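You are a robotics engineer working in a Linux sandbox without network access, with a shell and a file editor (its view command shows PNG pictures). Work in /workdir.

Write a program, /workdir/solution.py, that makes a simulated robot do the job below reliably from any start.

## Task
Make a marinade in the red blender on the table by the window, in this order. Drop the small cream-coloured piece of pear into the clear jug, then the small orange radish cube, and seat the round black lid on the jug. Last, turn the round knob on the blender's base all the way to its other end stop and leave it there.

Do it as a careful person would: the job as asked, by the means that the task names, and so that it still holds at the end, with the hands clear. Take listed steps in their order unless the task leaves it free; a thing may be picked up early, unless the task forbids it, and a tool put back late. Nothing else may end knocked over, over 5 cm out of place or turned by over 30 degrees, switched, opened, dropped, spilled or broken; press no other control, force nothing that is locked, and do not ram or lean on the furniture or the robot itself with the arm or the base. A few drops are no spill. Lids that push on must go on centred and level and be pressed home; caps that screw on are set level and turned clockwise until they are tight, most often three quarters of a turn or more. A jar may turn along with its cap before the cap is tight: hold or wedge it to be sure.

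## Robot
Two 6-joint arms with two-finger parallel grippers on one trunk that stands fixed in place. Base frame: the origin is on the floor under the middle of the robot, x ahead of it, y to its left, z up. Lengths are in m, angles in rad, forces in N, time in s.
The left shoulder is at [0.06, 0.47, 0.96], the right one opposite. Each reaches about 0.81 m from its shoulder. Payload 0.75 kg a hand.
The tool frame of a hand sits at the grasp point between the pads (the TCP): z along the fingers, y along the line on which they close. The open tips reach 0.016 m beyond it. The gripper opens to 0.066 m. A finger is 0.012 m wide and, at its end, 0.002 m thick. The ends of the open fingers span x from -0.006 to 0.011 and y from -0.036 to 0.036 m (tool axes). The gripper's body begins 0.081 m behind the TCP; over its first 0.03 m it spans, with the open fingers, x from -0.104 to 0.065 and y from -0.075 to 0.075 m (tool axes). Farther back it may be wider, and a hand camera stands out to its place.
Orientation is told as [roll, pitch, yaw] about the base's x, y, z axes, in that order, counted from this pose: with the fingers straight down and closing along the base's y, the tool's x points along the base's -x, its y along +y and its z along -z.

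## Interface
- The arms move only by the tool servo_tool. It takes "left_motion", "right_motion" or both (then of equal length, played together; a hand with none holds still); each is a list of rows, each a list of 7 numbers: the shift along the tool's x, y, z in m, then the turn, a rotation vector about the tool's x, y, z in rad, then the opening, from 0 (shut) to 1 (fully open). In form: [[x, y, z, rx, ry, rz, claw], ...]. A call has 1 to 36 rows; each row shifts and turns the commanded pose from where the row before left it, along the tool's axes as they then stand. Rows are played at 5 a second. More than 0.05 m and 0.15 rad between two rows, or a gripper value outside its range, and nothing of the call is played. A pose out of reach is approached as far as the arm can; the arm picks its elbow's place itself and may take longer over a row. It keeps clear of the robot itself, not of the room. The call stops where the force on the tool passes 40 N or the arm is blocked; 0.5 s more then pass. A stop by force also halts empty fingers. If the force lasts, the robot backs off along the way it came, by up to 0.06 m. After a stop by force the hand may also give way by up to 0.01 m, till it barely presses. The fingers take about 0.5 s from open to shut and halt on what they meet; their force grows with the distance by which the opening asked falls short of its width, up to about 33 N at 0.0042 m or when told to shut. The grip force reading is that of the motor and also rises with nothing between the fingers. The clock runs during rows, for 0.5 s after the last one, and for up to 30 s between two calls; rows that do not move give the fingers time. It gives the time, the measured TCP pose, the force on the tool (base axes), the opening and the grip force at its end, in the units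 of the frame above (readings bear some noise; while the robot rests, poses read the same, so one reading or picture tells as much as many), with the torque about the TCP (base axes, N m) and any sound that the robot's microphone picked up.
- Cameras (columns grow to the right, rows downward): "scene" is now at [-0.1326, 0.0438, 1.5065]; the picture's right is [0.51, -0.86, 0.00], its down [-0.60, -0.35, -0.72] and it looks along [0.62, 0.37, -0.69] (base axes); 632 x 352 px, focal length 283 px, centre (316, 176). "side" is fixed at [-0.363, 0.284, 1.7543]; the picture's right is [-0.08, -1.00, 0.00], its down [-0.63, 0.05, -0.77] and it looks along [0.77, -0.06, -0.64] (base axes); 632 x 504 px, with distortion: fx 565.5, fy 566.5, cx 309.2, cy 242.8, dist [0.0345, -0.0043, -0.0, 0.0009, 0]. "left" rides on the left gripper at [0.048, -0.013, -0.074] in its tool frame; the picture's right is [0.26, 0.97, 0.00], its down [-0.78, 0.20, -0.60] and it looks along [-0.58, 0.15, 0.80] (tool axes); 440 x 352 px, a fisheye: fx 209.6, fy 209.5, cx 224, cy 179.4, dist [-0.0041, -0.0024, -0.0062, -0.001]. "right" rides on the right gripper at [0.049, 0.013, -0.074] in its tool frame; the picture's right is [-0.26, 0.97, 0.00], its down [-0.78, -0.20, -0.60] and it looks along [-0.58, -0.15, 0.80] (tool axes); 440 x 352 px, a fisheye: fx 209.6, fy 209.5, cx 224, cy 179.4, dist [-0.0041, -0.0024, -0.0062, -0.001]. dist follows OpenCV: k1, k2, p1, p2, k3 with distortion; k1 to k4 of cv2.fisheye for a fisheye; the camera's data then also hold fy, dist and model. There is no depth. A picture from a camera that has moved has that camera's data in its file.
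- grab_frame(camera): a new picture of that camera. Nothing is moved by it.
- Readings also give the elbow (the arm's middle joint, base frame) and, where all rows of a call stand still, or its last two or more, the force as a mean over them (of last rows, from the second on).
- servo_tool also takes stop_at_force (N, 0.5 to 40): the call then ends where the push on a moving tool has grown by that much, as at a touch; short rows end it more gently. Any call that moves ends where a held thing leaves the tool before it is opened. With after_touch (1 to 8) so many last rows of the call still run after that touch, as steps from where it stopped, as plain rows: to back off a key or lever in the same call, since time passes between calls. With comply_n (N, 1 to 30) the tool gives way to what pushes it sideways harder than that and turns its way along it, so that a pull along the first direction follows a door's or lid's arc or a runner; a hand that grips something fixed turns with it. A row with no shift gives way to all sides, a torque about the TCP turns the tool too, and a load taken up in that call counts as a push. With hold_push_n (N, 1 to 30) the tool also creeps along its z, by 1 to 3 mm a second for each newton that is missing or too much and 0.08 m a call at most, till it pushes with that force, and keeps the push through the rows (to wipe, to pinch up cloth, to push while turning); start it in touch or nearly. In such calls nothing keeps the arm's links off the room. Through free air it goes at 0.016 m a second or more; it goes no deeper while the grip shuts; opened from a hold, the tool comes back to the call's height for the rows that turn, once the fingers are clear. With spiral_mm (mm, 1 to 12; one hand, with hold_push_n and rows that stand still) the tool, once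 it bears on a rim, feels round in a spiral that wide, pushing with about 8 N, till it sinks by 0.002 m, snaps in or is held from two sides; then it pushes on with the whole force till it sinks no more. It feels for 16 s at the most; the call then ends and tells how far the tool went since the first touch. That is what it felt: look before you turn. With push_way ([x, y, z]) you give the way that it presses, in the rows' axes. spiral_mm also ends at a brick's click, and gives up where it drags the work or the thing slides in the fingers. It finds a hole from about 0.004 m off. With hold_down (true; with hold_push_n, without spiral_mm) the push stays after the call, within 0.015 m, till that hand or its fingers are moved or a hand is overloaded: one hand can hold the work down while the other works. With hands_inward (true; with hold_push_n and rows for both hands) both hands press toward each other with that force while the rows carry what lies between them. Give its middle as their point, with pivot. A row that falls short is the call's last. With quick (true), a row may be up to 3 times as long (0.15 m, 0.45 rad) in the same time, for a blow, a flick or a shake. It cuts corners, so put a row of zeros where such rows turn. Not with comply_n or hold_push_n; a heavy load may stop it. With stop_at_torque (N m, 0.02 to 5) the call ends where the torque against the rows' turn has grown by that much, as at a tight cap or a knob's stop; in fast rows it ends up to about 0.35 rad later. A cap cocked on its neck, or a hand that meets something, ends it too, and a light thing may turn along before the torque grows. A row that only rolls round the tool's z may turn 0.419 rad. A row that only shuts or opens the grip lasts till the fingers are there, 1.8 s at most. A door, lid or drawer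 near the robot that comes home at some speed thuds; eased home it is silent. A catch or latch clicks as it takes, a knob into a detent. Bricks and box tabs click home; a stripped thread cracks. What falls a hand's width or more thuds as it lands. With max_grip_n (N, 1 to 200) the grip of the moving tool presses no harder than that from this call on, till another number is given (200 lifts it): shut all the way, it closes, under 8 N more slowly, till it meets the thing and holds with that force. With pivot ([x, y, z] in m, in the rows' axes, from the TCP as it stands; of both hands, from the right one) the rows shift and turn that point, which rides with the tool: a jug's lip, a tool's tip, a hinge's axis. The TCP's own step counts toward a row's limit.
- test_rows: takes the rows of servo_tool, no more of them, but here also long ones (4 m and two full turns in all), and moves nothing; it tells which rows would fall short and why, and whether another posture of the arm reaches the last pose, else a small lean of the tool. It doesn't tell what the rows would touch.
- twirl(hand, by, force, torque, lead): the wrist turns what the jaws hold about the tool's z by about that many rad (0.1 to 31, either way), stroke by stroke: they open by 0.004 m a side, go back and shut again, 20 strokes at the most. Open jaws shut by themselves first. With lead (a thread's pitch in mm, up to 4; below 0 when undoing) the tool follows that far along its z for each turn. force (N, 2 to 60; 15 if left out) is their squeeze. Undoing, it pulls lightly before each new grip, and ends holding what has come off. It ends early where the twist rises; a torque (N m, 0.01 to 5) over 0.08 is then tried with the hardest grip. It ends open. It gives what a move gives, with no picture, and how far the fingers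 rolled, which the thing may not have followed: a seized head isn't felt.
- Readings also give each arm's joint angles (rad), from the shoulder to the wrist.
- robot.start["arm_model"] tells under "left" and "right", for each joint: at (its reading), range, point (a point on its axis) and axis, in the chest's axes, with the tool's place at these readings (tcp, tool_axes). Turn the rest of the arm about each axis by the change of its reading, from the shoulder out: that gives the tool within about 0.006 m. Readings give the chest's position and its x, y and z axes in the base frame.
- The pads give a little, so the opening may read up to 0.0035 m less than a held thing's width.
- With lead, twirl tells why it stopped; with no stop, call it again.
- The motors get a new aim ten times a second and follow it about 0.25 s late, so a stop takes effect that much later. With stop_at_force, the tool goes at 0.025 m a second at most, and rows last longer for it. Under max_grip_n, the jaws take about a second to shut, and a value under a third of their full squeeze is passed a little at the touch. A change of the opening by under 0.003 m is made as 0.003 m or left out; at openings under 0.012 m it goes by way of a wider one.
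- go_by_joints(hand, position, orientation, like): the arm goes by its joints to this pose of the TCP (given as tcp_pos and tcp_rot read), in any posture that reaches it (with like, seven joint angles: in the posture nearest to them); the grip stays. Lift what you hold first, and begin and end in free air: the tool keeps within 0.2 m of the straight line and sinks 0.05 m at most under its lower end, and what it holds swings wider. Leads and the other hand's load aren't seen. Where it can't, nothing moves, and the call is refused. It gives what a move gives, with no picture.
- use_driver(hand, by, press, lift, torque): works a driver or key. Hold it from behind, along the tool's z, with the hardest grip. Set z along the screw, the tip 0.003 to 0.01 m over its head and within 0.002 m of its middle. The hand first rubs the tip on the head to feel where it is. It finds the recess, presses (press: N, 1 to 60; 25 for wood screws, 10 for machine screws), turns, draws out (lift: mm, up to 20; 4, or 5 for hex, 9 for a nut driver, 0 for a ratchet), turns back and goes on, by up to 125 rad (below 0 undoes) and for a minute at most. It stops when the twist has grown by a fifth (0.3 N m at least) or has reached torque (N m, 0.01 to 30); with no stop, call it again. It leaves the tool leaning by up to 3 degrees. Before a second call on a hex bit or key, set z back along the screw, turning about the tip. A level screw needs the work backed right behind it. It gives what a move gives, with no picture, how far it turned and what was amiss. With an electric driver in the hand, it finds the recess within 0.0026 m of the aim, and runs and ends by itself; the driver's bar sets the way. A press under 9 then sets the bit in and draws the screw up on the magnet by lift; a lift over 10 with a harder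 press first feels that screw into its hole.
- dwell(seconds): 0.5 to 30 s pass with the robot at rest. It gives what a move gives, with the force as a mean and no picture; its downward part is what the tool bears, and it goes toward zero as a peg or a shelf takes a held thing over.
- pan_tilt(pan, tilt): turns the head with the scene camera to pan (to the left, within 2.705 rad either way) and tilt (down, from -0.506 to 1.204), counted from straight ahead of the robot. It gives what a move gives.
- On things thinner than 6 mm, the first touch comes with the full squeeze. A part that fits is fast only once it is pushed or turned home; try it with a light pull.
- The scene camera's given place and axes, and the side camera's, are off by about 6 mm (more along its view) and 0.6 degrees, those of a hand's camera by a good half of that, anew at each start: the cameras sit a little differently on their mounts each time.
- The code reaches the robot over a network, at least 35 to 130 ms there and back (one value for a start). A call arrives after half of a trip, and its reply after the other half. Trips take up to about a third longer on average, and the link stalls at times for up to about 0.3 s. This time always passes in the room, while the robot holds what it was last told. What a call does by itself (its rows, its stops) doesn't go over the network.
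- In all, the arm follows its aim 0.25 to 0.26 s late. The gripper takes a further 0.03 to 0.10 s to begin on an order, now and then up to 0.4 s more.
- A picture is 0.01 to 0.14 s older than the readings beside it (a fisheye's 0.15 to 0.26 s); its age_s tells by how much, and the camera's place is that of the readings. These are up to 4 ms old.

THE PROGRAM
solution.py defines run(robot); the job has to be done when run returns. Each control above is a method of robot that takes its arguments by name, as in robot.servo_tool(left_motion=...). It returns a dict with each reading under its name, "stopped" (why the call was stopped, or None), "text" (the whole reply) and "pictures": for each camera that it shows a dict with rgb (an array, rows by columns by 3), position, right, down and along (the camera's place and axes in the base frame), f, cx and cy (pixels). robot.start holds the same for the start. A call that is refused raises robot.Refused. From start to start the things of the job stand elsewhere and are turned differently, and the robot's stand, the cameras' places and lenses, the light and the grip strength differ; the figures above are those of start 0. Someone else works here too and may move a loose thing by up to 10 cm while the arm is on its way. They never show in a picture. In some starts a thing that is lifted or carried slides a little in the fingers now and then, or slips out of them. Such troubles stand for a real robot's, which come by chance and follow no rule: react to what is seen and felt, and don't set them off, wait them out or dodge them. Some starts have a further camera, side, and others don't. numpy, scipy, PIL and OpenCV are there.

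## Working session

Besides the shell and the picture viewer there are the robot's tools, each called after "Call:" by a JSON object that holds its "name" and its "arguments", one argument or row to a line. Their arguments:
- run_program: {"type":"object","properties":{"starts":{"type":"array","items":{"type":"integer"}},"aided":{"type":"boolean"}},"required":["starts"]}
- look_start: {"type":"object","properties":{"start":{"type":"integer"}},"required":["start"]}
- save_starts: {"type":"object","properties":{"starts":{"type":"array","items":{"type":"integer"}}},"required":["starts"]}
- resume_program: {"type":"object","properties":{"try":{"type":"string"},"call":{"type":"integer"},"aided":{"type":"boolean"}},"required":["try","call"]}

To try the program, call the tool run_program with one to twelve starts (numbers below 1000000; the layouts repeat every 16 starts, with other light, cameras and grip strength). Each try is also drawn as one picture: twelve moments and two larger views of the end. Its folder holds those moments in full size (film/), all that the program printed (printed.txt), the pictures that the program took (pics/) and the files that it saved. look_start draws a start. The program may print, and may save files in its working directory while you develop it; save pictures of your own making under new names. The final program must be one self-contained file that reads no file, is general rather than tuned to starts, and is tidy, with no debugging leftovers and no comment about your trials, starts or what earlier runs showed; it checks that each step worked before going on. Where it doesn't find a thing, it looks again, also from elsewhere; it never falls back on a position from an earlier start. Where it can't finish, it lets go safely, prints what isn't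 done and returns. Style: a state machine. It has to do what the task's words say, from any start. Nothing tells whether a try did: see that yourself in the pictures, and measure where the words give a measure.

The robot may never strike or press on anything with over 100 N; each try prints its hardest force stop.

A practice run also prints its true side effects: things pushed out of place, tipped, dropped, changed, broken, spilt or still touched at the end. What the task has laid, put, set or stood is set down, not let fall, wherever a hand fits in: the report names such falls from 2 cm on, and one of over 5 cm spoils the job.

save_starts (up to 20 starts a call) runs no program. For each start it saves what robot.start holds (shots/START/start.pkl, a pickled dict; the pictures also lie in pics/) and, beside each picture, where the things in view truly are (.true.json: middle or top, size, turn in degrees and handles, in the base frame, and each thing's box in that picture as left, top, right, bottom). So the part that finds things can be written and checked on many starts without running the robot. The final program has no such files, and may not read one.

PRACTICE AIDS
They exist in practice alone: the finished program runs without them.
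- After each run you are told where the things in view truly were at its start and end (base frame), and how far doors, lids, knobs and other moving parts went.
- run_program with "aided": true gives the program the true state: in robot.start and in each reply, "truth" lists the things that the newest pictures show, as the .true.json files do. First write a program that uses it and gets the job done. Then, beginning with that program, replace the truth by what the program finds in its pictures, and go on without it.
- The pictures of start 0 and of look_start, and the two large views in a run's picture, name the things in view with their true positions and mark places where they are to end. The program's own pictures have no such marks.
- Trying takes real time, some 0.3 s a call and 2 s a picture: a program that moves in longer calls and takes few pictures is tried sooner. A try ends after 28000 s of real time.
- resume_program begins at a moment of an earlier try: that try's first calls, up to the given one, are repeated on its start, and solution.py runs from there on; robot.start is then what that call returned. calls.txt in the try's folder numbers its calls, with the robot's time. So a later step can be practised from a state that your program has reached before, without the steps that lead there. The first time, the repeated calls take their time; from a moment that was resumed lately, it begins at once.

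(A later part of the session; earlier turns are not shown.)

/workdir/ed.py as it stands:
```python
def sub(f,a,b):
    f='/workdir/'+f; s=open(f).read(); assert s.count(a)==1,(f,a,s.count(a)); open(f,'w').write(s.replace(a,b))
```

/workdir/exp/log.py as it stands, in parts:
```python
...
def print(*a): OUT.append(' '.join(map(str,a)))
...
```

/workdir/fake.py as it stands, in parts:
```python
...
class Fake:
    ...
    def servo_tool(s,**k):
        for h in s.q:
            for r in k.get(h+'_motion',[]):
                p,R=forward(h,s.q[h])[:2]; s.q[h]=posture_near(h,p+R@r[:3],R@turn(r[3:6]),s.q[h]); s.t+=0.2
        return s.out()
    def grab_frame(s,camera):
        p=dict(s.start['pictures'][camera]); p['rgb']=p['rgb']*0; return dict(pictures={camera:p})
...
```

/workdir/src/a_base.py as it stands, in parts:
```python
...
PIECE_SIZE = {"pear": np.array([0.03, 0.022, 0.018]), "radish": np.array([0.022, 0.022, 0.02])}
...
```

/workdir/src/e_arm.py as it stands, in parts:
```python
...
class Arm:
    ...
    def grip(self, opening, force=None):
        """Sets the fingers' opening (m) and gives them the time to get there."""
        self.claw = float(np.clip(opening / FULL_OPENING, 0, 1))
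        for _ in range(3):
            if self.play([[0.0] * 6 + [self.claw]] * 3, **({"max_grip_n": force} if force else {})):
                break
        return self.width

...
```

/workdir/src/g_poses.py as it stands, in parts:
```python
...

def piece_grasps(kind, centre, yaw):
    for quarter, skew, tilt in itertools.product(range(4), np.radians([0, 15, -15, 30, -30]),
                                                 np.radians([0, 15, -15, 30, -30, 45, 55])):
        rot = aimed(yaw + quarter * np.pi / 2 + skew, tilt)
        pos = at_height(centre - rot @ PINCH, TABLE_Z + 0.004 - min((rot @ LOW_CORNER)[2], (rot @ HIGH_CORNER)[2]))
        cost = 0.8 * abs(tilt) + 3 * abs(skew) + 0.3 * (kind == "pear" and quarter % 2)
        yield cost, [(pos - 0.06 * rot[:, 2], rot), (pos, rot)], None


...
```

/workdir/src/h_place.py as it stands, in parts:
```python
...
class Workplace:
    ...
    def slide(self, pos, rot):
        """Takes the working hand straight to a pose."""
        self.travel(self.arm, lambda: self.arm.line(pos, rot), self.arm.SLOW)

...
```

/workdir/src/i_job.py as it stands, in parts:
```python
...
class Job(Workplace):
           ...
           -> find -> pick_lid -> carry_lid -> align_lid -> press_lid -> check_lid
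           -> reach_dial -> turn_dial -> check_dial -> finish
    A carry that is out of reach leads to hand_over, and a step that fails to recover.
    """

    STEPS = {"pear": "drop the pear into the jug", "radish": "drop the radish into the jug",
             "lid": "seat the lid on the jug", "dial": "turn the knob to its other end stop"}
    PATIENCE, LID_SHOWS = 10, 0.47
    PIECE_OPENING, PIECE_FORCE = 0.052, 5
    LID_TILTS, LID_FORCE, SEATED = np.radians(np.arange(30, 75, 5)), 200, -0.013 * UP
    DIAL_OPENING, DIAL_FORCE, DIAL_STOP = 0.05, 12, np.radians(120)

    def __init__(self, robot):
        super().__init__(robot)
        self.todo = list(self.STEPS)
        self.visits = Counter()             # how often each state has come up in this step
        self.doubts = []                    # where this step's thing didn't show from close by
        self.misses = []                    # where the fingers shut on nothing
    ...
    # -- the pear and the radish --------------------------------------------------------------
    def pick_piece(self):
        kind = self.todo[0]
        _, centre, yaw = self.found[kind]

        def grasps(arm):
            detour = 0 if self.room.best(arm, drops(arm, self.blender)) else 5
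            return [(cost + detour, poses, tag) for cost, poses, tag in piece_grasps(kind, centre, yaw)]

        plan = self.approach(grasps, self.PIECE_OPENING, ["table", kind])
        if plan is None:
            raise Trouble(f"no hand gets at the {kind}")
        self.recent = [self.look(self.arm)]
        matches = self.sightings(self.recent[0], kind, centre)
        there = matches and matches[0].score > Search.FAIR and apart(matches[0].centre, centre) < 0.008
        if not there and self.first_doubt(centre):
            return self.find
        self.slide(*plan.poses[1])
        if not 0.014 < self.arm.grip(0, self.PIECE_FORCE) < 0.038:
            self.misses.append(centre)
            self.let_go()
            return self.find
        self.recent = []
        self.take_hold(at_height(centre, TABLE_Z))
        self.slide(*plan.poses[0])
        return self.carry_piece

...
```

```bash
cd /workdir; for r in 019 020 022 027; do for d in runs/${r}_*; do echo -n "$(basename $d): "; grep -h "grip" $d/log.txt | head -2 | tr -s ' \n' ' ' | sed 's/grip //g;s/tilt /t/g'; echo -n " | "; done; echo; done; sed -n 1,110p src/c_things.py
```

```text
019_start1:  0.0208 t0 0.0218 t16  | 019_start10:  0.0212 t0 0.0216 t15  | 019_start11:  0.0207 t0 0.0215 t30  | 019_start12:  0.031 t30 0.0216 t15  | 019_start13:  0.0344 t45 0.0296 t0  | 019_start14:  0.03 t0  | 019_start15:  0.0207 t0 0.0218 t1  | 019_start19:  0.0292 t30 0.0214 t15  | 019_start22:  0.0207 t30 0.0218 t45  | 019_start23:  0.0224 t0 0.0216 t15  | 019_start24:  0.031 t0 0.0234 t0  | 019_start9:  0.0208 t0 0.0218 t16  | 
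020_start0:  0.022 t0 0.0213 t30  | 020_start14:  0.0305 t0 0.0218 t30  | 020_start17:  0.0209 t0 0.0217 t15  | 020_start20:  0.0287 t15 0.0224 t45  | 020_start21:  0.021 t30 0.0216 t0  | 020_start25:  0.0208 t1 0.0216 t15  | 020_start26:  0.021 t1 0.0216 t15  | 020_start27:  0.0208 t0 0.0214 t30  | 020_start29:  0.0346 t45 0.0214 t1  | 020_start30:  0.0208 t15 0.0214 t30  | 020_start32:  0.0208 t0 0.0216 t30  | 020_start34:  0.022 t0 0.0216 t15  | 
022_start28:  0.0298 t15 0.0216 t15  | 022_start31:  0.0212 t0 0.0214 t0  | 022_start35:  0.0294 t30 0.0216 t15  | 022_start38:  0.0213 t30 0.0217 t55  | 022_start39:  0.0208 t0 0.0217 t15  | 022_start40:  0.0312 t15 0.0232 t0  | 022_start44:  0.0319 t15 0.0227 t0  | 022_start47:  0.0221 t0 0.0215 t0  | 022_start48:  0.0207 t0 0.0219 t30  | 022_start49:  0.0207 t0 0.0221 t15  | 022_start54:  0.0205 t30 0.0217 t45  | 022_start55:  0.0208 t0 0.0227 t15  | 
027_start28:  0.03 t15 0.0216 t15  | 027_start44:  0.0313 t15  | 027_start57:  0.0219 t0 0.0222 t16  | 027_start60:  0.0292 t30 0.0214 t0  | 027_start61:  0.0297 t15 0.0218 t0  | 027_start63:  0.0208 t0 0.0218 t0  | 027_start64:  0.0209 t0 0.0216 t30  | 027_start65:  0.0211 t0 0.022 t15  | 027_start67:  0.0287 t30 0.0215 t15  | 027_start70:  0.0215 t30 0.0217 t55  | 027_start76:  0.0302 t15 0.0217 t0  | 027_start80:  0.0213 t0 0.0216 t30  | 


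# ---------------------------------------------------------------------------------------------
# The pieces of pear and radish
# ---------------------------------------------------------------------------------------------
def piece_cue(view, kind):
    """An image in which the piece is brighter than the cloth, and the pixels that may be either."""
    red, green, blue = np.moveaxis(np.log(smooth(view.rgb, 0.6) + 20), -1, 0)
    if kind == "radish":
        return np.minimum(red - green, 2 * (green - blue)), view.open
    return red, view.open * cv2.erode(((red - green < 0.2) & (green > 3.9)).astype(np.float32), np.ones((3, 3)))


def piece_hints(view, cloth, cue):
    """Where on the table blobs of a piece's size break the cloth's pattern, the strongest first."""
    steps = 12
    pixels = view.project(cloth.grid(cloth.middle, cloth.REACH, steps)[0])
    known = sample(cue[1], pixels) > 0.99
    level = sample(cue[0], pixels) * known
    inner, outer = (smooth(level, sigma) / (smooth(known, sigma) + 1e-6) for sigma in (1.3, 4))
    blob = np.where(known & (smooth(known, 2.5) > 0.6), inner - outer, -9)
    neighbours = np.sort([np.roll(blob, (a * steps, b * steps), (0, 1))
                          for a, b in itertools.product((-1, 0, 1), repeat=2) if a or b], 0)
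    count = (neighbours > -9).sum(0)
    score = (blob - np.take_along_axis(neighbours, (7 - count // 4)[None], 0)[0]) * (count > 0)
    peaks = (score == cv2.dilate(score, np.ones((9, 9)))) & (score > 0.02)
    places = view.on_level(pixels[peaks][np.argsort(-score[peaks])], TABLE_Z + 0.012)
    return list(places[(cloth.margin(places) > -0.03) & (unit(places - view.pos)[:, 2] < -0.65)])


def match_piece(view, cloth, kind, cue, hint):
    """How well a piece shows next to the hint (about 1 at best), its middle and its yaw.

    A piece has a closed outline that the cloth doesn't explain, and outshines the white checks.
    The pear, which is nearly as white as they are, also has to hide the stripes.
    """
    steps, size = 32, PIECE_SIZE[kind]
    behind = view.on_level(view.project(hint), TABLE_Z)
    points, coords = cloth.grid(behind, 2, steps)
    pixels, away = view.project(points), norm(points - behind)
    level, known, shown = sample(cue[0], pixels), sample(cue[1], pixels) > 0.99, sample(view.open, pixels) > 0.99
    stripes = smooth(np.sign(np.round(np.cos(2 * np.pi * coords), 6)).sum(-1), 0.5 + view.pixel_size(hint) * steps / CHECK)
    slope, pattern = (np.array(np.gradient(smooth(image, 0.8))) for image in (level, stripes))
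    shared, steepness = (slope * pattern).sum(0), (pattern ** 2).sum(0)
    around = known & (away > 0.022)
    borders, white = around & (steepness > steepness.max() / 4), around & (stripes > 1.6) & (away < 0.06)
    if borders.sum() < 100 or white.sum() < 20:
        return Match(0.0, hint, 0.0)
    contrast = np.percentile(shared[borders] / steepness[borders], 75)
    slope *= shown * np.clip(1 - contrast * shared / ((slope ** 2).sum(0) + 1e-9), 0, 1)
    slope /= np.hypot(np.hypot(*slope), 0.02)
    closure = -np.gradient(slope[0], axis=0) - np.gradient(slope[1], axis=1)
    corners = np.array([(i * x, j * y, z) for i, j in itertools.product((-1, 1), repeat=2) for x, y, z in (
        (0.5, 0.3, 0), (0.33, 0.5, 0), (0.4, 0.2, 0.5), (0.25, 0.38, 0.5), (0.4, 0.35, -0.35))]) * size
    fits = []
    for yaw in np.radians(np.arange(0, 180 if kind == "pear" else 90, 10)):
        shadow = view.on_level(view.project(hint + corners @ turn(yaw * UP).T), TABLE_Z) - behind
        hull = cv2.convexHull(np.round(16 * (24 + shadow @ cloth.axes[:, ::-1] * steps / CHECK)).astype(np.int32))
        inside = cv2.fillConvexPoly(np.zeros((49, 49), np.uint8), hull, 255, cv2.LINE_AA, 4) / 255
        fit = cv2.filter2D(closure, -1, inside * 16 / cv2.arcLength(hull, True)) * (away < 0.015)
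        fits.append((fit.max(), np.unravel_index(np.argmax(fit), fit.shape), yaw))
    score, peak, yaw = max(fits)
    core = norm((points - points[peak]) @ turn(yaw * UP) / (size - 0.005)) < 0.55
    shine = np.median(level[core]) - np.percentile(level[white], 85) - (0.25 if kind == "radish" else 0)
    striped = (shared[core].sum() + 0.5 * contrast) / (max(contrast, 0.2) * (steepness[core].sum() + 1))
    score += 2 * min(shine, 0.05) - (0.4 * max(striped, 0) if kind == "pear" else 0)
    score *= shown[core].all() and known[core].mean() > 0.75
    return Match(score, view.on_level(pixels[peak], TABLE_Z + size[2] / 2), yaw)


def find_piece(view, cloth, kind, expected=None):
    """The matches at the strongest hints in a view, and where the piece is expected."""
    cue = piece_cue(view, kind)
    hints = piece_hints(view, cloth, cue)[:10] + ([] if expected is None else [expected])
    return [match_piece(view, cloth, kind, cue, hint) for hint in hints]


# ---------------------------------------------------------------------------------------------
# The blender
# ---------------------------------------------------------------------------------------------
class Blender:
    """Where the blender stands and which way its dial faces."""

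    DISC_RADIUS, DISC_REACH, DIAL_HEIGHT, DIAL_RISE = 0.036, 0.081, 0.085, 0.06

    def __init__(self, foot, facing):
        self.foot, self.facing = at_height(foot, TABLE_Z), facing
        self.mouth = self.foot + JUG_PROFILE[-1, 1] * UP
        self.outward = unit(heading(facing) + self.DIAL_RISE * UP)
        self.disc = self.foot + self.DISC_REACH * heading(facing) + self.DIAL_HEIGHT * UP

    @staticmethod
    def spot(view):
        """The foot under the largest red patch of the base's size, roughly; or None."""
        red, green, blue = np.moveaxis(smooth(view.rgb, 1.0), -1, 0)
        mask = cv2.morphologyEx((red > 1.6 * np.maximum(green, blue) + 8).astype(np.uint8), cv2.MORPH_CLOSE, np.ones((5, 5)))
        best, largest = None, 0.003
        for left, top, width, height, area in cv2.connectedComponentsWithStats(mask)[2][1:]:
            middle = view.on_level((left + width / 2, top + height / 2), TABLE_Z + 0.042)
            scale = view.pixel_size(middle)
            if 0.1 < width * scale < 0.3 and area * scale ** 2 > largest and norm(middle[:2]) < 1.3:
                best, largest = at_height(middle, TABLE_Z), area * scale ** 2
        return best

    @classmethod
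    def fit(cls, views, foot, facing=None, reach=0.02):
        """The blender that the views show within reach of this foot, and how well they agree."""
        images = [redness(view) for view in views]
        base = rings(BASE_PROFILE)
```

```bash
cd /workdir && head -8 runs/020_start29/log.txt; sed -n 20,40p runs/020_start29/calls.txt | tr '\n' ';'; cat > solution.py <<'E'
def run(robot):
    side='left'
    for f in (5,8,10,12,14,16,18,20,22,25,28,200):
        s=robot.servo_tool(left_motion=[[0]*7]*3,max_grip_n=f)
        print(f,s['time'],s['left_grip_width'],s['left_grip_force'],s['stopped'],[l for l in s['text'].splitlines() if 'heard' in l])
    print(robot.grab_frame(camera='left')['truth'][0])
E
```

```text
survey [pear] t0 v0 c0 None
find [pear] t26 v5 c13 left
   see pear at [315.7, 192.8] [(1.03, [0.1, 0.8]), (1.03, [0.1, 0.8])]
pick_piece [pear] t34 v7 c18 left
   see pear at [315.7, 193.6] [(0.41, [0.3, 0.6])]
   grip 0.0346 tilt 45
carry_piece [pear] t53 v8 c27 left
drop_piece [pear] t64 v9 c32 left
20 42.7 s servo_tool;21 43.4 s servo_tool;22 43.5 s grab_frame;23 46.0 s servo_tool;24 47.1 s servo_tool;25 48.3 s servo_tool;26 50.7 s servo_tool;27 52.8 s servo_tool;28 60.7 s servo_tool;29 61.9 s servo_tool;30 63.0 s servo_tool;31 64.4 s servo_tool;32 64.5 s grab_frame;33 64.6 s grab_frame;34 65.3 s servo_tool;35 66.7 s servo_tool;36 66.7 s grab_frame;37 66.8 s grab_frame;38 66.8 s grab_frame;39 72.5 s servo_tool;40 73.7 s servo_tool;
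```

Call:
{"name": "resume_program", "arguments": {
  "try": "027_start44",
  "call": 26,
  "aided": true
}}

```text
start 44: the program ran to its end; ended at 57 s after 13 calls; force stops 0; side effects: pear is still touched; picture: runs/034_start44/film.png
truly, at the start (base frame, m): pear piece middle [0.265, 0.507, 0.759], turned 8.0 degrees; blender jug middle [0.434, 0.48, 1.003], turned -84.0 degrees; radish cube middle [0.292, 0.398, 0.76], turned -161.0 degrees; blender lid middle [0.28, 0.807, 0.769], turned 28.0 degrees; blender speed dial middle [0.339, 0.495, 0.835], turned to 0.0 degrees (shut 0.0, open 120.0); blender middle [0.431, 0.505, 0.825], turned -84.0 degrees
truly, at the end (base frame, m): pear piece middle [0.265, 0.512, 0.759], turned 24.0 degrees; blender jug middle [0.434, 0.48, 1.003], turned -84.0 degrees; radish cube middle [0.292, 0.398, 0.76], turned -161.0 degrees; blender lid middle [0.28, 0.807, 0.769], turned 28.0 degrees; blender speed dial middle [0.339, 0.495, 0.835], turned to 0.0 degrees (shut 0.0, open 120.0); blender middle [0.431, 0.505, 0.825], turned -84.0 degrees
truly, parts that move: blender speed dial turns from 0 (shut) to 120 (open) degrees: 0 at the start, 0 to 0 on the way, 0 at the end
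5 43.5 0.0313 3.2 None []
8 44.6 0.0304 7.0 None []
10 45.8 0.0302 9.3 None []
12 46.9 0.03 9.6 None []
14 48.1 0.0298 12.1 None []
16 49.3 0.0294 15.9 None []
18 50.9 0.0294 17.0 None []
20 52.1 0.029 18.6 None []
22 53.3 0.029 18.4 None []
25 54.4 0.0271 22.6 None []
28 55.6 0.0271 22.5 None []
200 56.8 0.0254 28.0 None []
{'name': 'pear piece', 'centre': [0.265, 0.512, 0.759], 'size': [0.03, 0.022, 0.018], 'yaw': 24.0, 'tilt': 1, 'foot_top_z': [0.75, 0.769]}
```

```bash
cd /workdir && cat > solution.py <<'E'
def run(robot):
    for k in range(4):
        s=robot.servo_tool(left_motion=[[0]*7]*3,max_grip_n=12)
        t=[t for t in robot.grab_frame(camera='left')['truth'] if t['name']=='pear piece']
        print(s['time'],s['left_tcp_rot'],s['left_grip_width'],s['left_grip_force'],s['stopped'],[(x['centre'],x['yaw'],x['tilt']) for x in t])
        robot.servo_tool(left_motion=[[0]*6+[(s['left_grip_width']+0.008)/0.066]]*3)
E
```

```text
(no output)
```

Call:
{"name": "resume_program", "arguments": {
  "try": "027_start44",
  "call": 26,
  "aided": true
}}

```text
start 44: the program ran to its end; ended at 55 s after 12 calls; force stops 0; side effects: none; picture: runs/035_start44/film.png
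truly, at the start (base frame, m): pear piece middle [0.265, 0.507, 0.759], turned 8.0 degrees; blender jug middle [0.434, 0.48, 1.003], turned -84.0 degrees; radish cube middle [0.292, 0.398, 0.76], turned -161.0 degrees; blender lid middle [0.28, 0.807, 0.769], turned 28.0 degrees; blender speed dial middle [0.339, 0.495, 0.835], turned to 0.0 degrees (shut 0.0, open 120.0); blender middle [0.431, 0.505, 0.825], turned -84.0 degrees
truly, at the end (base frame, m): pear piece middle [0.267, 0.508, 0.759], turned 17.0 degrees; blender jug middle [0.434, 0.48, 1.003], turned -84.0 degrees; radish cube middle [0.292, 0.398, 0.76], turned -161.0 degrees; blender lid middle [0.28, 0.807, 0.769], turned 28.0 degrees; blender speed dial middle [0.339, 0.495, 0.835], turned to 0.0 degrees (shut 0.0, open 120.0); blender middle [0.431, 0.505, 0.825], turned -84.0 degrees
truly, parts that move: blender speed dial turns from 0 (shut) to 120 (open) degrees: 0 at the start, 0 to 0 on the way, 0 at the end
43.5 [0.016, -0.239, -1.134] 0.03 9.2 None [([0.265, 0.509, 0.759], 16.0, 0)]
46.6 [0.021, -0.243, -1.138] 0.0298 10.1 None [([0.266, 0.509, 0.759], 16.0, 1)]
50.4 [0.019, -0.242, -1.138] 0.0296 9.5 None [([0.266, 0.509, 0.759], 17.0, 0)]
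53.2 [0.021, -0.242, -1.138] 0.0298 10.2 None [([0.267, 0.508, 0.759], 17.0, 0)]
```

Call:
{"name": "resume_program", "arguments": {
  "try": "020_start29",
  "call": 25,
  "aided": true
}}

```text
start 29: the program ran to its end; ended at 61 s after 12 calls; force stops 0; side effects: none; picture: runs/036_start29/film.png
truly, at the start (base frame, m): pear piece middle [0.314, 0.184, 0.759], turned -122.0 degrees; blender jug middle [0.433, 0.107, 1.003], turned -91.0 degrees; radish cube middle [0.301, 0.003, 0.76], turned -153.0 degrees; blender lid middle [0.363, 0.407, 0.769], turned -34.0 degrees; blender speed dial middle [0.341, 0.133, 0.835], turned to 0.0 degrees (shut 0.0, open 120.0); blender drive middle [0.434, 0.132, 0.896], turned to 0.0 degrees (shut 0.0, open 180.0)
truly, at the end (base frame, m): pear piece middle [0.315, 0.185, 0.759], turned -123.0 degrees; blender jug middle [0.433, 0.107, 1.003], turned -91.0 degrees; radish cube middle [0.301, 0.003, 0.76], turned -153.0 degrees; blender lid middle [0.363, 0.407, 0.769], turned -34.0 degrees; blender speed dial middle [0.341, 0.133, 0.835], turned to 0.0 degrees (shut 0.0, open 120.0); blender middle [0.434, 0.132, 0.825], turned -91.0 degrees; blender drive middle [0.434, 0.132, 0.896], turned to 0.0 degrees (shut 0.0, open 180.0)
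truly, parts that move: blender speed dial turns from 0 (shut) to 120 (open) degrees: 0 at the start, 0 to 0 on the way, 0 at the end; blender drive turns from 0 (shut) to 180 (open) degrees: 0 at the start, 0 to 0 on the way, 0 at the end
50.6 [-0.108, -0.843, -0.831] 0.0336 9.8 None [([0.316, 0.186, 0.759], -122.0, 0)]
53.8 [-0.11, -0.846, -0.829] 0.0336 10.2 None [([0.315, 0.186, 0.759], -122.0, 0)]
57.0 [-0.108, -0.845, -0.829] 0.0336 9.7 None [([0.315, 0.186, 0.759], -122.0, 0)]
59.9 [-0.108, -0.845, -0.834] 0.0336 10.0 None [([0.315, 0.185, 0.759], -123.0, 0)]
```

```bash
cd /workdir && cat > solution.py <<'E'
def run(robot):
    for k in range(5):
        s=robot.servo_tool(left_motion=[[0]*7]*3,max_grip_n=12)
        t=[t for t in robot.grab_frame(camera='left')['truth'] if t['name']=='pear piece']
        print(s['time'],s['left_tcp_pos'],s['left_grip_width'],s['left_grip_force'],s['stopped'],[(x['centre'],x['yaw'],x['tilt']) for x in t])
        robot.servo_tool(left_motion=[[0]*6+[0.8]]*3+[[0,(-1)**k*(0.0035 if k==0 else 0.005),0,0,0,0,0.8]]*3)
E
```

```text
(no output)
```

Call:
{"name": "resume_program", "arguments": {
  "try": "027_start44",
  "call": 26,
  "aided": true
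}}

```text
start 44: the program ran to its end; ended at 67 s after 15 calls; force stops 0; side effects: pear is still touched; picture: runs/037_start44/film.png
truly, at the start (base frame, m): pear piece middle [0.265, 0.507, 0.759], turned 8.0 degrees; blender jug middle [0.434, 0.48, 1.003], turned -84.0 degrees; radish cube middle [0.292, 0.398, 0.76], turned -161.0 degrees; blender lid middle [0.28, 0.807, 0.769], turned 28.0 degrees; blender speed dial middle [0.339, 0.495, 0.835], turned to 0.0 degrees (shut 0.0, open 120.0); blender middle [0.431, 0.505, 0.825], turned -84.0 degrees
truly, at the end (base frame, m): pear piece middle [0.262, 0.515, 0.759], turned 25.0 degrees; blender jug middle [0.434, 0.48, 1.003], turned -84.0 degrees; radish cube middle [0.292, 0.398, 0.76], turned -161.0 degrees; blender lid middle [0.28, 0.807, 0.769], turned 28.0 degrees; blender speed dial middle [0.339, 0.495, 0.835], turned to 0.0 degrees (shut 0.0, open 120.0); blender middle [0.431, 0.505, 0.825], turned -84.0 degrees
truly, parts that move: blender speed dial turns from 0 (shut) to 120 (open) degrees: 0 at the start, 0 to 0 on the way, 0 at the end
43.5 [0.2626, 0.5096, 0.7731] 0.03 9.2 None [([0.265, 0.509, 0.759], 16.0, 0)]
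48.3 [0.2711, 0.5148, 0.7759] 0.0281 9.9 None [([0.273, 0.515, 0.759], 25.0, 0)]
54.0 [0.2609, 0.5085, 0.7726] 0.0281 9.9 None [([0.262, 0.511, 0.759], 24.0, 0)]
59.2 [0.2736, 0.5151, 0.7772] 0.0281 9.8 None [([0.274, 0.518, 0.759], 26.0, 0)]
64.9 [0.26, 0.5082, 0.773] 0.0281 9.8 None [([0.26, 0.513, 0.759], 23.0, 0)]
```

Call:
{"name": "resume_program", "arguments": {
  "try": "020_start29",
  "call": 25,
  "aided": true
}}

```text
start 29: the program ran to its end; ended at 72 s after 15 calls; force stops 0; side effects: pear is still touched; picture: runs/038_start29/film.png
truly, at the start (base frame, m): pear piece middle [0.314, 0.184, 0.759], turned -122.0 degrees; blender jug middle [0.433, 0.107, 1.003], turned -91.0 degrees; radish cube middle [0.301, 0.003, 0.76], turned -153.0 degrees; blender lid middle [0.363, 0.407, 0.769], turned -34.0 degrees; blender speed dial middle [0.341, 0.133, 0.835], turned to 0.0 degrees (shut 0.0, open 120.0); blender drive middle [0.434, 0.132, 0.896], turned to 0.0 degrees (shut 0.0, open 180.0)
truly, at the end (base frame, m): pear piece middle [0.317, 0.179, 0.759], turned -145.0 degrees; blender jug middle [0.433, 0.107, 1.003], turned -91.0 degrees; radish cube middle [0.301, 0.003, 0.76], turned -153.0 degrees; blender lid middle [0.363, 0.407, 0.769], turned -34.0 degrees; blender speed dial middle [0.341, 0.133, 0.835], turned to 0.0 degrees (shut 0.0, open 120.0); blender middle [0.434, 0.132, 0.825], turned -91.0 degrees; blender drive middle [0.434, 0.132, 0.896], turned to 0.0 degrees (shut 0.0, open 180.0)
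truly, parts that move: blender speed dial turns from 0 (shut) to 120 (open) degrees: 0 at the start, 0 to 0 on the way, 0 at the end; blender drive turns from 0 (shut) to 180 (open) degrees: 0 at the start, 0 to 0 on the way, 0 at the end
50.6 [0.3006, 0.1795, 0.7835] 0.0336 9.8 None [([0.316, 0.186, 0.759], -122.0, 0)]
55.6 [0.3071, 0.1871, 0.784] 0.0294 9.7 None [([0.327, 0.187, 0.76], -135.0, 0)]
60.4 [0.2974, 0.1766, 0.7841] 0.0285 10.2 None [([0.315, 0.179, 0.759], -142.0, 0)]
65.1 [0.3083, 0.188, 0.7841] 0.0282 9.7 None [([0.328, 0.188, 0.759], -145.0, 0)]
70.3 [0.2971, 0.1767, 0.7842] 0.0282 10.0 None [([0.316, 0.178, 0.759], -144.0, 0)]
```

```bash
cd /workdir; cat > solution.py <<'E'
def run(robot):
    for k,f in enumerate((5,5,5,5,10,5,15,5,22,5)):
        s=robot.servo_tool(left_motion=[[0]*7]*3,max_grip_n=f)
        s2=robot.dwell(seconds=5 if f>5 else 0.5)
        t=[t for t in robot.grab_frame(camera='left')['truth'] if t['name']=='pear piece']
        print(f,s['time'],s['left_grip_width'],s['left_grip_force'],s2['left_grip_width'],s2['left_grip_force'],s['stopped'],[(x['centre'],x['yaw'],x['size']) for x in t])
        robot.servo_tool(left_motion=[[0]*6+[0.8]]*3+[[0,(-1)**k*0.0035*(k<3),0,0,0,0,0.8]]*3)
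E
```

```text
(no output)
```

Call:
{"name": "resume_program", "arguments": {
  "try": "020_start29",
  "call": 25,
  "aided": true
}}

```text
start 29: the program ran to its end; ended at 118 s after 40 calls; force stops 0; side effects: none; picture: runs/039_start29/film.png
truly, at the start (base frame, m): pear piece middle [0.314, 0.184, 0.759], turned -122.0 degrees; blender jug middle [0.433, 0.107, 1.003], turned -91.0 degrees; radish cube middle [0.301, 0.003, 0.76], turned -153.0 degrees; blender lid middle [0.363, 0.407, 0.769], turned -34.0 degrees; blender speed dial middle [0.341, 0.133, 0.835], turned to 0.0 degrees (shut 0.0, open 120.0); blender drive middle [0.434, 0.132, 0.896], turned to 0.0 degrees (shut 0.0, open 180.0)
truly, at the end (base frame, m): pear piece middle [0.328, 0.187, 0.759], turned -144.0 degrees; blender jug middle [0.433, 0.107, 1.003], turned -91.0 degrees; radish cube middle [0.301, 0.003, 0.76], turned -153.0 degrees; blender lid middle [0.363, 0.407, 0.769], turned -34.0 degrees; blender speed dial middle [0.341, 0.133, 0.835], turned to 0.0 degrees (shut 0.0, open 120.0); blender middle [0.434, 0.132, 0.825], turned -91.0 degrees; blender drive middle [0.434, 0.132, 0.896], turned to 0.0 degrees (shut 0.0, open 180.0)
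truly, parts that move: blender speed dial turns from 0 (shut) to 120 (open) degrees: 0 at the start, 0 to 0 on the way, 0 at the end; blender drive turns from 0 (shut) to 180 (open) degrees: 0 at the start, 0 to 0 on the way, 0 at the end
5 50.6 0.0346 4.7 0.0346 5.5 None [([0.316, 0.185, 0.759], -122.0, [0.03, 0.022, 0.018])]
5 56.5 0.0307 5.3 0.0307 5.6 None [([0.326, 0.189, 0.759], -133.0, [0.03, 0.022, 0.018])]
5 62.2 0.0294 4.2 0.0294 4.2 None [([0.318, 0.182, 0.76], -142.0, [0.03, 0.022, 0.018])]
5 68.1 0.0288 5.2 0.0288 4.6 None [([0.328, 0.187, 0.76], -144.0, [0.03, 0.022, 0.018])]
10 73.9 0.0282 8.8 0.0282 8.9 None [([0.328, 0.187, 0.759], -144.0, [0.03, 0.022, 0.018])]
5 84.2 0.0285 5.7 0.0285 6.2 None [([0.328, 0.187, 0.759], -144.0, [0.03, 0.022, 0.018])]
15 89.6 0.0275 13.8 0.0275 13.5 None [([0.328, 0.187, 0.759], -144.0, [0.03, 0.022, 0.018])]
5 99.9 0.0285 6.9 0.0285 6.4 None [([0.328, 0.187, 0.759], -144.0, [0.03, 0.022, 0.018])]
22 104.7 0.0272 18.0 0.0272 17.4 None [([0.328, 0.187, 0.759], -144.0, [0.03, 0.022, 0.018])]
5 115.0 0.0285 5.7 0.0285 5.5 None [([0.328, 0.187, 0.759], -144.0, [0.03, 0.022, 0.018])]
```

```bash
cd /workdir && python3 - <<'E'
from ed import sub
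sub('src/g_poses.py','''def piece_grasps(kind, centre, yaw):
    for quarter, skew, tilt in itertools.product(range(4), np.radians([0, 15, -15, 30, -30]),
                                                 np.radians([0, 15, -15, 30, -30, 45, 55])):
''','''def piece_grasps(kind, centre, yaw):
    """The fingers before the piece, round it and a little to one side; the tag is its width between them."""
    for quarter, skew, tilt, aside in itertools.product(
            range(4), np.radians([0, 15, -15, 30, -30]), np.radians([0, 15, -15, 30, -30, 45, 55]), (0.01, -0.01)):
''')
sub('src/g_poses.py','''        yield cost, [(pos - 0.06 * rot[:, 2], rot), (pos, rot)], None
''','''        poses = [(pos + rot @ shift, rot) for shift in ((0, 0, -0.06), (0, 0, 0), (0, aside, 0))]
        yield cost, poses, PIECE_SIZE[kind][1 - quarter % 2]
''')
sub('src/i_job.py','''        self.slide(*plan.poses[1])
        if not 0.014 < self.arm.grip(0, self.PIECE_FORCE) < 0.038:
''','''        if not self.pinch(plan):
''')
sub('src/i_job.py','''    def pick_piece(self):
''','''    def pinch(self, plan):
        """Shuts the fingers on a piece, and tells whether they have it.

        A piece that reads wider than it is sits askew. Then they shut anew from one side, which pushes it square.
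        """
        for pose in 2 * plan.poses[1:]:
            self.arm.grip(self.PIECE_OPENING)
            self.slide(*pose)
            if not plan.tag <= self.arm.grip(0, self.PIECE_FORCE) < self.WIDEST_PIECE:
                break
        return self.THINNEST_PIECE < self.arm.width < self.WIDEST_PIECE

    def pick_piece(self):
''')
sub('src/i_job.py','''    PIECE_OPENING, PIECE_FORCE = 0.052, 5
''','''    PIECE_OPENING, PIECE_FORCE, THINNEST_PIECE, WIDEST_PIECE = 0.052, 6, 0.014, 0.038
''')
E
python3 build.py exp/log.py
```

```text
1938 lines
```

Call:
{"name": "run_program", "arguments": {
  "starts": [108,109,104,110,99,100,96,102]
}}

```text
start 108: the program ran to its end; ended at 336 s after 211 calls; force stops 0; side effects: none; picture: runs/040_start108/film.png
truly, at the start (base frame, m): pear piece middle [0.265, 0.507, 0.759], turned 8.0 degrees; blender jug middle [0.434, 0.48, 1.003], turned -84.0 degrees; radish cube middle [0.292, 0.398, 0.76], turned -161.0 degrees; blender lid middle [0.28, 0.807, 0.769], turned 28.0 degrees; blender speed dial middle [0.339, 0.495, 0.835], turned to 0.0 degrees (shut 0.0, open 120.0); blender middle [0.431, 0.505, 0.825], turned -84.0 degrees
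truly, at the end (base frame, m): pear piece middle [0.461, 0.521, 0.935], turned -66.0 degrees; blender jug middle [0.433, 0.481, 1.003], turned -85.0 degrees; radish cube middle [0.445, 0.501, 0.941], turned -58.0 degrees; blender lid middle [0.434, 0.507, 1.112], turned -30.0 degrees; blender speed dial middle [0.339, 0.498, 0.835], turned to 120.0 degrees (shut 0.0, open 120.0); blender middle [0.431, 0.506, 0.825], turned -85.0 degrees
truly, parts that move: blender speed dial turns from 0 (shut) to 120 (open) degrees: 0 at the start, 0 to 120 on the way, 120 at the end; blender drive turns from 0 (shut) to 180 (open) degrees: 0 at the start, 0 to 0 on the way, 0 at the end
S f p recover f p recover f p recover f p recover f p c d f p c d f P C A R K r t t t t k F
pick_piece: no hand gets at the pear
pick_piece: no hand gets at the pear
pick_piece: no hand gets at the pear
pick_piece: no hand gets at the pear
   !! settled 4.8 [ 0.09 -0.31  1.62  0.01  1.21 -0.02]
   !! short n: row 17 (row 17: the arm can't take that pose from this posture; short by 0.021 m and 0.122 rad)
The job is done.

start 109: the program ran to its end; ended at 338 s after 217 calls; force stops 0; side effects: none; picture: runs/040_start109/film.png
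truly, at the start (base frame, m): pear piece middle [0.314, 0.184, 0.759], turned -122.0 degrees; blender jug middle [0.433, 0.107, 1.003], turned -91.0 degrees; radish cube middle [0.301, 0.003, 0.76], turned -153.0 degrees; blender lid middle [0.363, 0.407, 0.769], turned -34.0 degrees; blender speed dial middle [0.341, 0.133, 0.835], turned to 0.0 degrees (shut 0.0, open 120.0); blender drive middle [0.434, 0.132, 0.896], turned to 0.0 degrees (shut 0.0, open 180.0)
truly, at the end (base frame, m): pear piece middle [0.426, 0.162, 0.936], turned -154.0 degrees; blender jug middle [0.433, 0.107, 1.003], turned -91.0 degrees; radish cube middle [0.464, 0.123, 0.937], turned -49.0 degrees; blender lid middle [0.432, 0.133, 1.112], turned -81.0 degrees; blender speed dial middle [0.341, 0.133, 0.835], turned to 120.0 degrees (shut 0.0, open 120.0); blender drive middle [0.434, 0.132, 0.896], turned to 95077.0 degrees (shut 0.0, open 180.0)
truly, parts that move: blender speed dial turns from 0 (shut) to 120 (open) degrees: 0 at the start, 0 to 120 on the way, 120 at the end; blender drive turns from 0 (shut) to 180 (open) degrees: 0 at the start, 0 to 95077 on the way, 95077 at the end; window table call bell button slides from 0 (shut) to 2 (open) mm: -0 at the start, -0 to -0 on the way, -0 at the end
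S f p f p c d f p f p c d f P recover f P C A R K r t t k F
   !! settled 4.4 [-0.22 -0.15  2.64  0.09  0.13 -0.11]
The job is done.

start 104: the program ran to its end; ended at 337 s after 222 calls; force stops 0; side effects: none; picture: runs/040_start104/film.png
truly, at the start (base frame, m): pear piece middle [0.256, 0.281, 0.759], turned -82.0 degrees; blender jug middle [0.52, 0.206, 1.003], turned -83.0 degrees; radish cube middle [0.351, 0.026, 0.76], turned -39.0 degrees; blender lid middle [0.413, 0.534, 0.769], turned -54.0 degrees; blender speed dial middle [0.425, 0.219, 0.835], turned to 0.0 degrees (shut 0.0, open 120.0); blender drive middle [0.517, 0.23, 0.896], turned to 0.0 degrees (shut 0.0, open 180.0)
truly, at the end (base frame, m): pear piece middle [0.553, 0.227, 0.937], turned -97.0 degrees; blender jug middle [0.52, 0.206, 1.003], turned -83.0 degrees; radish cube middle [0.531, 0.22, 0.942], turned 1.0 degrees; blender lid middle [0.517, 0.231, 1.112], turned -103.0 degrees; blender speed dial middle [0.425, 0.22, 0.835], turned to 120.0 degrees (shut 0.0, open 120.0); blender drive middle [0.517, 0.23, 0.896], turned to 90535.0 degrees (shut 0.0, open 180.0)
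truly, parts that move: blender speed dial turns from 0 (shut) to 120 (open) degrees: 0 at the start, 0 to 120 on the way, 120 at the end; blender drive turns from 0 (shut) to 180 (open) degrees: 0 at the start, 0 to 90535 on the way, 90535 at the end; window table call bell button slides from 0 (shut) to 2 (open) mm: -0 at the start, -0 to -0 on the way, -0 at the end
S f p c d f p c d f P recover f P recover f P recover f P C A R K r t t k F
   !! stopped servo_tool stopped in row 6 (left hand): the held thing left the tool; the commanded pose is now
pick_lid: the left hand has lost what it held
   !! stopped servo_tool stopped in row 8 (left hand): the held thing left the tool; the commanded pose is now
pick_lid: the left hand has lost what it held
   !! stopped servo_tool stopped in row 1 (left hand): the held thing left the tool; the commanded pose is now
pick_lid: the left hand has lost what it held
The job is done.

start 110: the program ran to its end; ended at 271 s after 180 calls; force stops 0; side effects: none; picture: runs/040_start110/film.png
truly, at the start (base frame, m): pear piece middle [0.294, 0.059, 0.759], turned -31.0 degrees; blender jug middle [0.47, 0.106, 1.003], turned -88.0 degrees; radish cube middle [0.36, 0.032, 0.76], turned 96.0 degrees; blender lid middle [0.472, 0.354, 0.769], turned 42.0 degrees; blender speed dial middle [0.376, 0.129, 0.835], turned to 0.0 degrees (shut 0.0, open 120.0)
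truly, at the end (base frame, m): pear piece middle [0.499, 0.127, 0.939], turned -29.0 degrees; blender jug middle [0.47, 0.106, 1.003], turned -88.0 degrees; radish cube middle [0.461, 0.162, 0.937], turned 114.0 degrees; blender lid middle [0.469, 0.132, 1.112], turned 17.0 degrees; blender speed dial middle [0.376, 0.129, 0.835], turned to 120.0 degrees (shut 0.0, open 120.0)
truly, parts that move: blender speed dial turns from 0 (shut) to 120 (open) degrees: 0 at the start, 0 to 120 on the way, 120 at the end; blender drive turns from 0 (shut) to 180 (open) degrees: 0 at the start, 0 to 0 on the way, 0 at the end; window table call bell button slides from 0 (shut) to 2 (open) mm: -0 at the start, -0 to -0 on the way, -0 at the end
S f p c d f p c d f P recover f P C A R K r t t k F
The job is done.

start 99: the program ran to its end; ended at 272 s after 176 calls; force stops 0; side effects: none; picture: runs/040_start99/film.png
truly, at the start (base frame, m): pear piece middle [0.329, 0.139, 0.759], turned -96.0 degrees; blender jug middle [0.458, 0.071, 1.003], turned -91.0 degrees; radish cube middle [0.336, -0.052, 0.76], turned -120.0 degrees; blender lid middle [0.366, 0.342, 0.769], turned -28.0 degrees; blender speed dial middle [0.365, 0.097, 0.835], turned to 0.0 degrees (shut 0.0, open 120.0)
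truly, at the end (base frame, m): pear piece middle [0.491, 0.082, 0.936], turned -110.0 degrees; blender jug middle [0.457, 0.071, 1.003], turned -91.0 degrees; radish cube middle [0.466, 0.087, 0.942], turned -93.0 degrees; blender lid middle [0.459, 0.098, 1.112], turned -49.0 degrees; blender speed dial middle [0.365, 0.097, 0.835], turned to 119.8 degrees (shut 0.0, open 120.0)
truly, parts that move: blender speed dial turns from 0 (shut) to 120 (open) degrees: 0 at the start, 0 to 120 on the way, 119.8 at the end; blender drive turns from 0 (shut) to 180 (open) degrees: 0 at the start, 0 to 63544.6 on the way, 63544.6 at the end
S f p f p c d f p c d f P C A R K r t t k F
The job is done.

start 100: the program ran to its end; ended at 233 s after 152 calls; force stops 0; side effects: none; picture: runs/040_start100/film.png
truly, at the start (base frame, m): pear piece middle [0.31, 0.127, 0.759], turned -140.0 degrees; blender jug middle [0.453, 0.052, 1.003], turned -97.0 degrees; radish cube middle [0.327, 0.078, 0.76], turned -154.0 degrees; blender lid middle [0.403, 0.323, 0.769], turned -118.0 degrees; blender speed dial middle [0.364, 0.087, 0.835], turned to 0.0 degrees (shut 0.0, open 120.0)
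truly, at the end (base frame, m): pear piece middle [0.482, 0.053, 0.937], turned -130.0 degrees; blender jug middle [0.452, 0.052, 1.003], turned -97.0 degrees; radish cube middle [0.458, 0.076, 0.943], turned -133.0 degrees; blender lid middle [0.453, 0.078, 1.112], turned -144.0 degrees; blender speed dial middle [0.363, 0.088, 0.835], turned to 120.0 degrees (shut 0.0, open 120.0)
truly, parts that move: blender speed dial turns from 0 (shut) to 120 (open) degrees: 0 at the start, 0 to 120 on the way, 120 at the end; blender drive turns from 0 (shut) to 180 (open) degrees: 0 at the start, 0 to 59342.2 on the way, 59342.2 at the end
S f p c d f p c d f P C A R K r t t k F
The job is done.

start 96: the program ran to its end; ended at 227 s after 149 calls; force stops 0; side effects: none; picture: runs/040_start96/film.png
truly, at the start (base frame, m): pear piece middle [0.291, 0.122, 0.759], turned -16.0 degrees; blender jug middle [0.511, 0.121, 1.003], turned -85.0 degrees; radish cube middle [0.362, 0.113, 0.76], turned 23.0 degrees; blender lid middle [0.354, 0.336, 0.769], turned 72.0 degrees; blender speed dial middle [0.416, 0.137, 0.835], turned to 0.0 degrees (shut 0.0, open 120.0)
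truly, at the end (base frame, m): pear piece middle [0.542, 0.158, 0.941], turned -152.0 degrees; blender jug middle [0.511, 0.121, 1.003], turned -84.0 degrees; radish cube middle [0.52, 0.144, 0.942], turned -61.0 degrees; blender lid middle [0.509, 0.146, 1.112], turned 63.0 degrees; blender speed dial middle [0.416, 0.137, 0.835], turned to 120.0 degrees (shut 0.0, open 120.0)
truly, parts that move: blender speed dial turns from 0 (shut) to 120 (open) degrees: 0 at the start, 0 to 120 on the way, 120 at the end; blender drive turns from 0 (shut) to 180 (open) degrees: 0 at the start, 0 to 0 on the way, 0 at the end
S f p c d f p c d f P C A R K r t t k F
The job is done.

start 102: the program ran to its end; ended at 495 s after 285 calls; force stops 0; side effects: none; picture: runs/040_start102/film.png
truly, at the start (base frame, m): pear piece middle [0.469, -0.013, 0.759], turned -15.0 degrees; blender jug middle [0.579, -0.14, 1.003], turned -137.0 degrees; radish cube middle [0.534, 0.026, 0.76], turned 9.0 degrees; blender lid middle [0.658, 0.151, 0.769], turned -65.0 degrees; blender speed dial middle [0.535, -0.055, 0.835], turned to 0.0 degrees (shut 0.0, open 120.0)
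truly, at the end (base frame, m): pear piece middle [0.624, -0.137, 0.938], turned -177.0 degrees; blender jug middle [0.579, -0.14, 1.003], turned -137.0 degrees; radish cube middle [0.598, -0.092, 0.937], turned 5.0 degrees; blender lid middle [0.598, -0.121, 1.112], turned -103.0 degrees; blender speed dial middle [0.535, -0.054, 0.835], turned to 120.0 degrees (shut 0.0, open 120.0)
truly, parts that move: blender speed dial turns from 0 (shut) to 120 (open) degrees: 0 at the start, 0 to 120 on the way, 120 at the end; blender drive turns from 0 (shut) to 180 (open) degrees: 0 at the start, 0 to 177005 on the way, 177005 at the end
S f p c d f p c d f P recover f P C hand_over f P C A R K r t t t t t k F
   !! settled 4.4 [ 0.56  0.42  0.94  0.01  0.82 -0.02]
The job is done.
```

```bash
cd /workdir; grep -v lidfit runs/040_start108/log.txt | cut -c1-220; echo; grep -v "lidfit [12] .*0\.[0-9]*X" runs/040_start104/log.txt | sed -n '/pick_lid/,/carry_lid/p' | cut -c1-200
```

```text
survey [pear] t0 v0 c0 None
find [pear] t26 v5 c14 left
   see pear at [254.3, 513.0] [(1.0, [0.3, -1.0]), (1.0, [0.3, -1.0])]
pick_piece [pear] t41 v7 c19 left
pick_piece: no hand gets at the pear
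recover [pear] t41 v7 c19 left
find [pear] t49 v7 c23 left
   see pear at [254.6, 512.0] [(0.98, [0.0, -0.0]), (0.98, [0.0, -0.0])]
pick_piece [pear] t54 v9 c27 left
pick_piece: no hand gets at the pear
recover [pear] t54 v9 c27 left
find [pear] t61 v9 c31 left
   see pear at [254.7, 511.9] [(0.98, [-0.0, -0.0]), (0.98, [-0.0, -0.0])]
pick_piece [pear] t66 v11 c35 left
pick_piece: no hand gets at the pear
recover [pear] t66 v11 c35 left
find [pear] t74 v11 c39 left
   see pear at [254.7, 511.9] [(0.99, [0.0, -0.0]), (0.99, [0.0, -0.0])]
pick_piece [pear] t79 v13 c43 left
pick_piece: no hand gets at the pear
recover [pear] t79 v13 c43 left
find [pear] t86 v13 c47 left
   see pear at [254.7, 511.9] [(0.98, [-1.4, -0.1]), (0.98, [-1.4, -0.1]), (0.24, [110.5, 205.5])]
pick_piece [pear] t92 v15 c51 left
   unregistered 15 left pick_piece
   see pear at [253.3, 511.8] [(1.01, [1.1, -0.4]), (0.94, [1.1, -0.4])]
   grip 0.0339 tilt 0
   grip 0.0328 tilt 0
   grip 0.0307 tilt 0
   grip 0.029 tilt 0
carry_piece [pear] t124 v16 c70 left
drop_piece [pear] t134 v17 c73 left
   ~ 135.8 heard: thud
   warmth n261 34.1
find [radish] t136 v20 c78 left
   see radish at [283.5, 403.5] [(1.1, [-1.7, -0.5]), (1.1, [-1.7, -0.5])]
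pick_piece [radish] t143 v22 c82 left
   see radish at [281.8, 403.1] [(1.1, [-0.1, -1.3]), (1.09, [-0.1, -1.3])]
   grip 0.0215 tilt 15
carry_piece [radish] t155 v23 c90 left
drop_piece [radish] t165 v24 c95 left
   ~ 167.0 heard: thud
   warmth n261 50.0
find [lid] t167 v27 c100 left
   see lid at [268.8, 821.0] [(0.9, [-2.0, -10.2])]
pick_lid [lid] t174 v29 c105 left
   press short [1.2, 0.4, 2.0] F [-5.9, -9.4, 11.5]
   grip 0.0508 tilt 36
carry_lid [lid] t195 v31 c119 left
   !! settled 4.8 [ 0.09 -0.31  1.62  0.01  1.21 -0.02]
align_lid [lid] t206 v32 c124 left
   in hand: rel mouth [5.1, 0.5, 22.9] lean [ 0.4 -0.4] held [25.5, 0.2, 39.2] tilt 35.2 elbow 1.62
   in hand: rel mouth [1.6, -1.2, 14.6] lean [-0.6 -0.1] held [25.5, 0.2, 39.2] tilt 35.2 elbow 1.68
press_lid [lid] t222 v39 c142 left
   press short [-0.8, 0.2, 3.8] F [12.5, 0.3, 9.3]
   press short [0.9, 0.6, 15.0] F [3.5, 0.6, 27.2]
   in hand: rel mouth [3.1, 1.2, -11.6] lean [-2.8 -0.3] held [25.5, 0.2, 39.2] tilt 35.2 elbow 1.82
check_lid [lid] t236 v40 c153 left
reach_dial [dial] t241 v43 c159 left
   !! short n: row 17 (row 17: the arm can't take that pose from this posture; short by 0.021 m and 0.122 rad) [-0.133, -1.264, 0.0, 2.389, 0.553, 1.449, -0.475]
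   dial 4 clarity 0.58
   dial 6 clarity 0.59
turn_dial [dial] t287 v47 c182 left
   grip 0.0328 tilt 48
   unregistered 47 left read_dial
   dial 40 clarity 0.74
turn_dial [dial] t295 v48 c187 left
   grip 0.0328 tilt 48
   ~ 305.8 heard: click
   unregistered 48 left read_dial
   dial 71 clarity 0.84
turn_dial [dial] t308 v49 c194 left
   grip 0.0333 tilt 48
   dial 97 clarity 0.74
turn_dial [dial] t320 v50 c200 left
   grip 0.0333 tilt 48
   ~ 329.7 heard: click
   unregistered 50 left read_dial
   dial 117 clarity 0.82
check_dial [dial] t332 v51 c206 left
   dial 123 clarity 0.83
finish [] t336 v53 c211 left
The job is done.
cpu 41 calls 211 blender ([422.1, 512.5], np.float64(186.3))

pick_lid [lid] t108 v21 c71 left
   lidfit 2 [-0.9, -0.5, -0.7] lean 1.3 0.65
   press short [0.7, -0.5, 1.1] F [1.9, 0.7, 11.4]
   grip 0.0508 tilt 40
   !! stopped servo_tool stopped in row 6 (left hand): the held thing left the tool; the commanded pose is now the measured one 122.6
pick_lid: the left hand has lost what it held
recover [lid] t123 v23 c80 left
   lidfit 1 [-2.9, -2.3, -11.8] lean 2.8 0.37
find [lid] t133 v24 c87 left
   see lid at [432.7, 526.7] [(0.92, [-6.0, -2.6])]
pick_lid [lid] t140 v26 c93 left
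   lidfit 2 [-1.0, -0.7, -0.6] lean 1.5 0.65
   press short [-0.2, 0.2, 1.3] F [4.6, 1.1, 8.7]
   grip 0.0508 tilt 40
   !! stopped servo_tool stopped in row 8 (left hand): the held thing left the tool; the commanded pose is now the measured one 154.2
pick_lid: the left hand has lost what it held
recover [lid] t154 v28 c102 left
   lidfit 1 [-0.8, -1.9, -12.7] lean 2.5 0.41
find [lid] t164 v29 c108 left
   see lid at [431.6, 524.1] [(0.89, [-4.8, -1.6])]
pick_lid [lid] t170 v31 c114 left
   lidfit 2 [-0.4, -0.8, -0.6] lean 0.9 0.68
   press short [1.2, -0.8, 1.3] F [-9.8, -0.2, 11.5]
   grip 0.0512 tilt 40
   !! stopped servo_tool stopped in row 1 (left hand): the held thing left the tool; the commanded pose is now the measured one 189.2
pick_lid: the left hand has lost what it held
recover [lid] t189 v33 c127 left
   lidfit 1 [-1.3, -2.2, -12.6] lean 2.8 0.40
find [lid] t198 v34 c133 left
   see lid at [429.5, 522.6] [(0.87, [-0.6, 0.7])]
pick_lid [lid] t206 v36 c140 left
   lidfit 2 [-1.3, -0.7, -0.6] lean 1.6 0.68
   press short [-0.1, 0.3, 1.0] F [3.3, 0.7, 9.9]
   grip 0.0496 tilt 40
carry_lid [lid] t222 v38 c150 left
```

```bash
cd /workdir && sed -n '72,81p;120,128p' runs/040_start104/calls.txt | tr '\n' ';'; cat > solution.py <<'E'
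import numpy as np
from scipy.spatial.transform import Rotation as R
def run(robot):
    s=robot.start
    def rot(s): return R.from_euler('xyz',s['left_tcp_rot']).as_matrix()@np.diag([-1,1,-1.])
    def tell(s):
        r=robot.grab_frame(camera='left')
        t=[t for t in r['truth'] if t['name']=='blender lid'][0]
        print(s['time'],s['left_tcp_pos'],((np.array(t['centre'])-s['left_tcp_pos'])*1000).round(1),t['tilt'],t['foot_top_z'],s['left_grip_width'],s['left_grip_force'],s['stopped'])
    tell(s)
    for k in range(14):
        v=np.array([0,0,1.])@rot(s)
        s=robot.servo_tool(left_motion=[list(v*0.004)+[0,0,0,0]]*2)
        tell(s)
        if s['stopped']: break
E
```

```text
72 110.1 s servo_tool;73 113.8 s servo_tool;74 114.6 s servo_tool;75 114.7 s grab_frame;76 115.0 s grab_frame;77 117.0 s servo_tool;78 118.7 s servo_tool;79 120.1 s servo_tool;80 122.6 s servo_tool;81 123.4 s servo_tool;120 179.2 s servo_tool;121 180.4 s servo_tool;122 181.6 s servo_tool;123 182.9 s servo_tool;124 184.5 s servo_tool;125 185.9 s servo_tool;126 188.2 s servo_tool;127 189.2 s servo_tool;128 190.0 s servo_tool;
```

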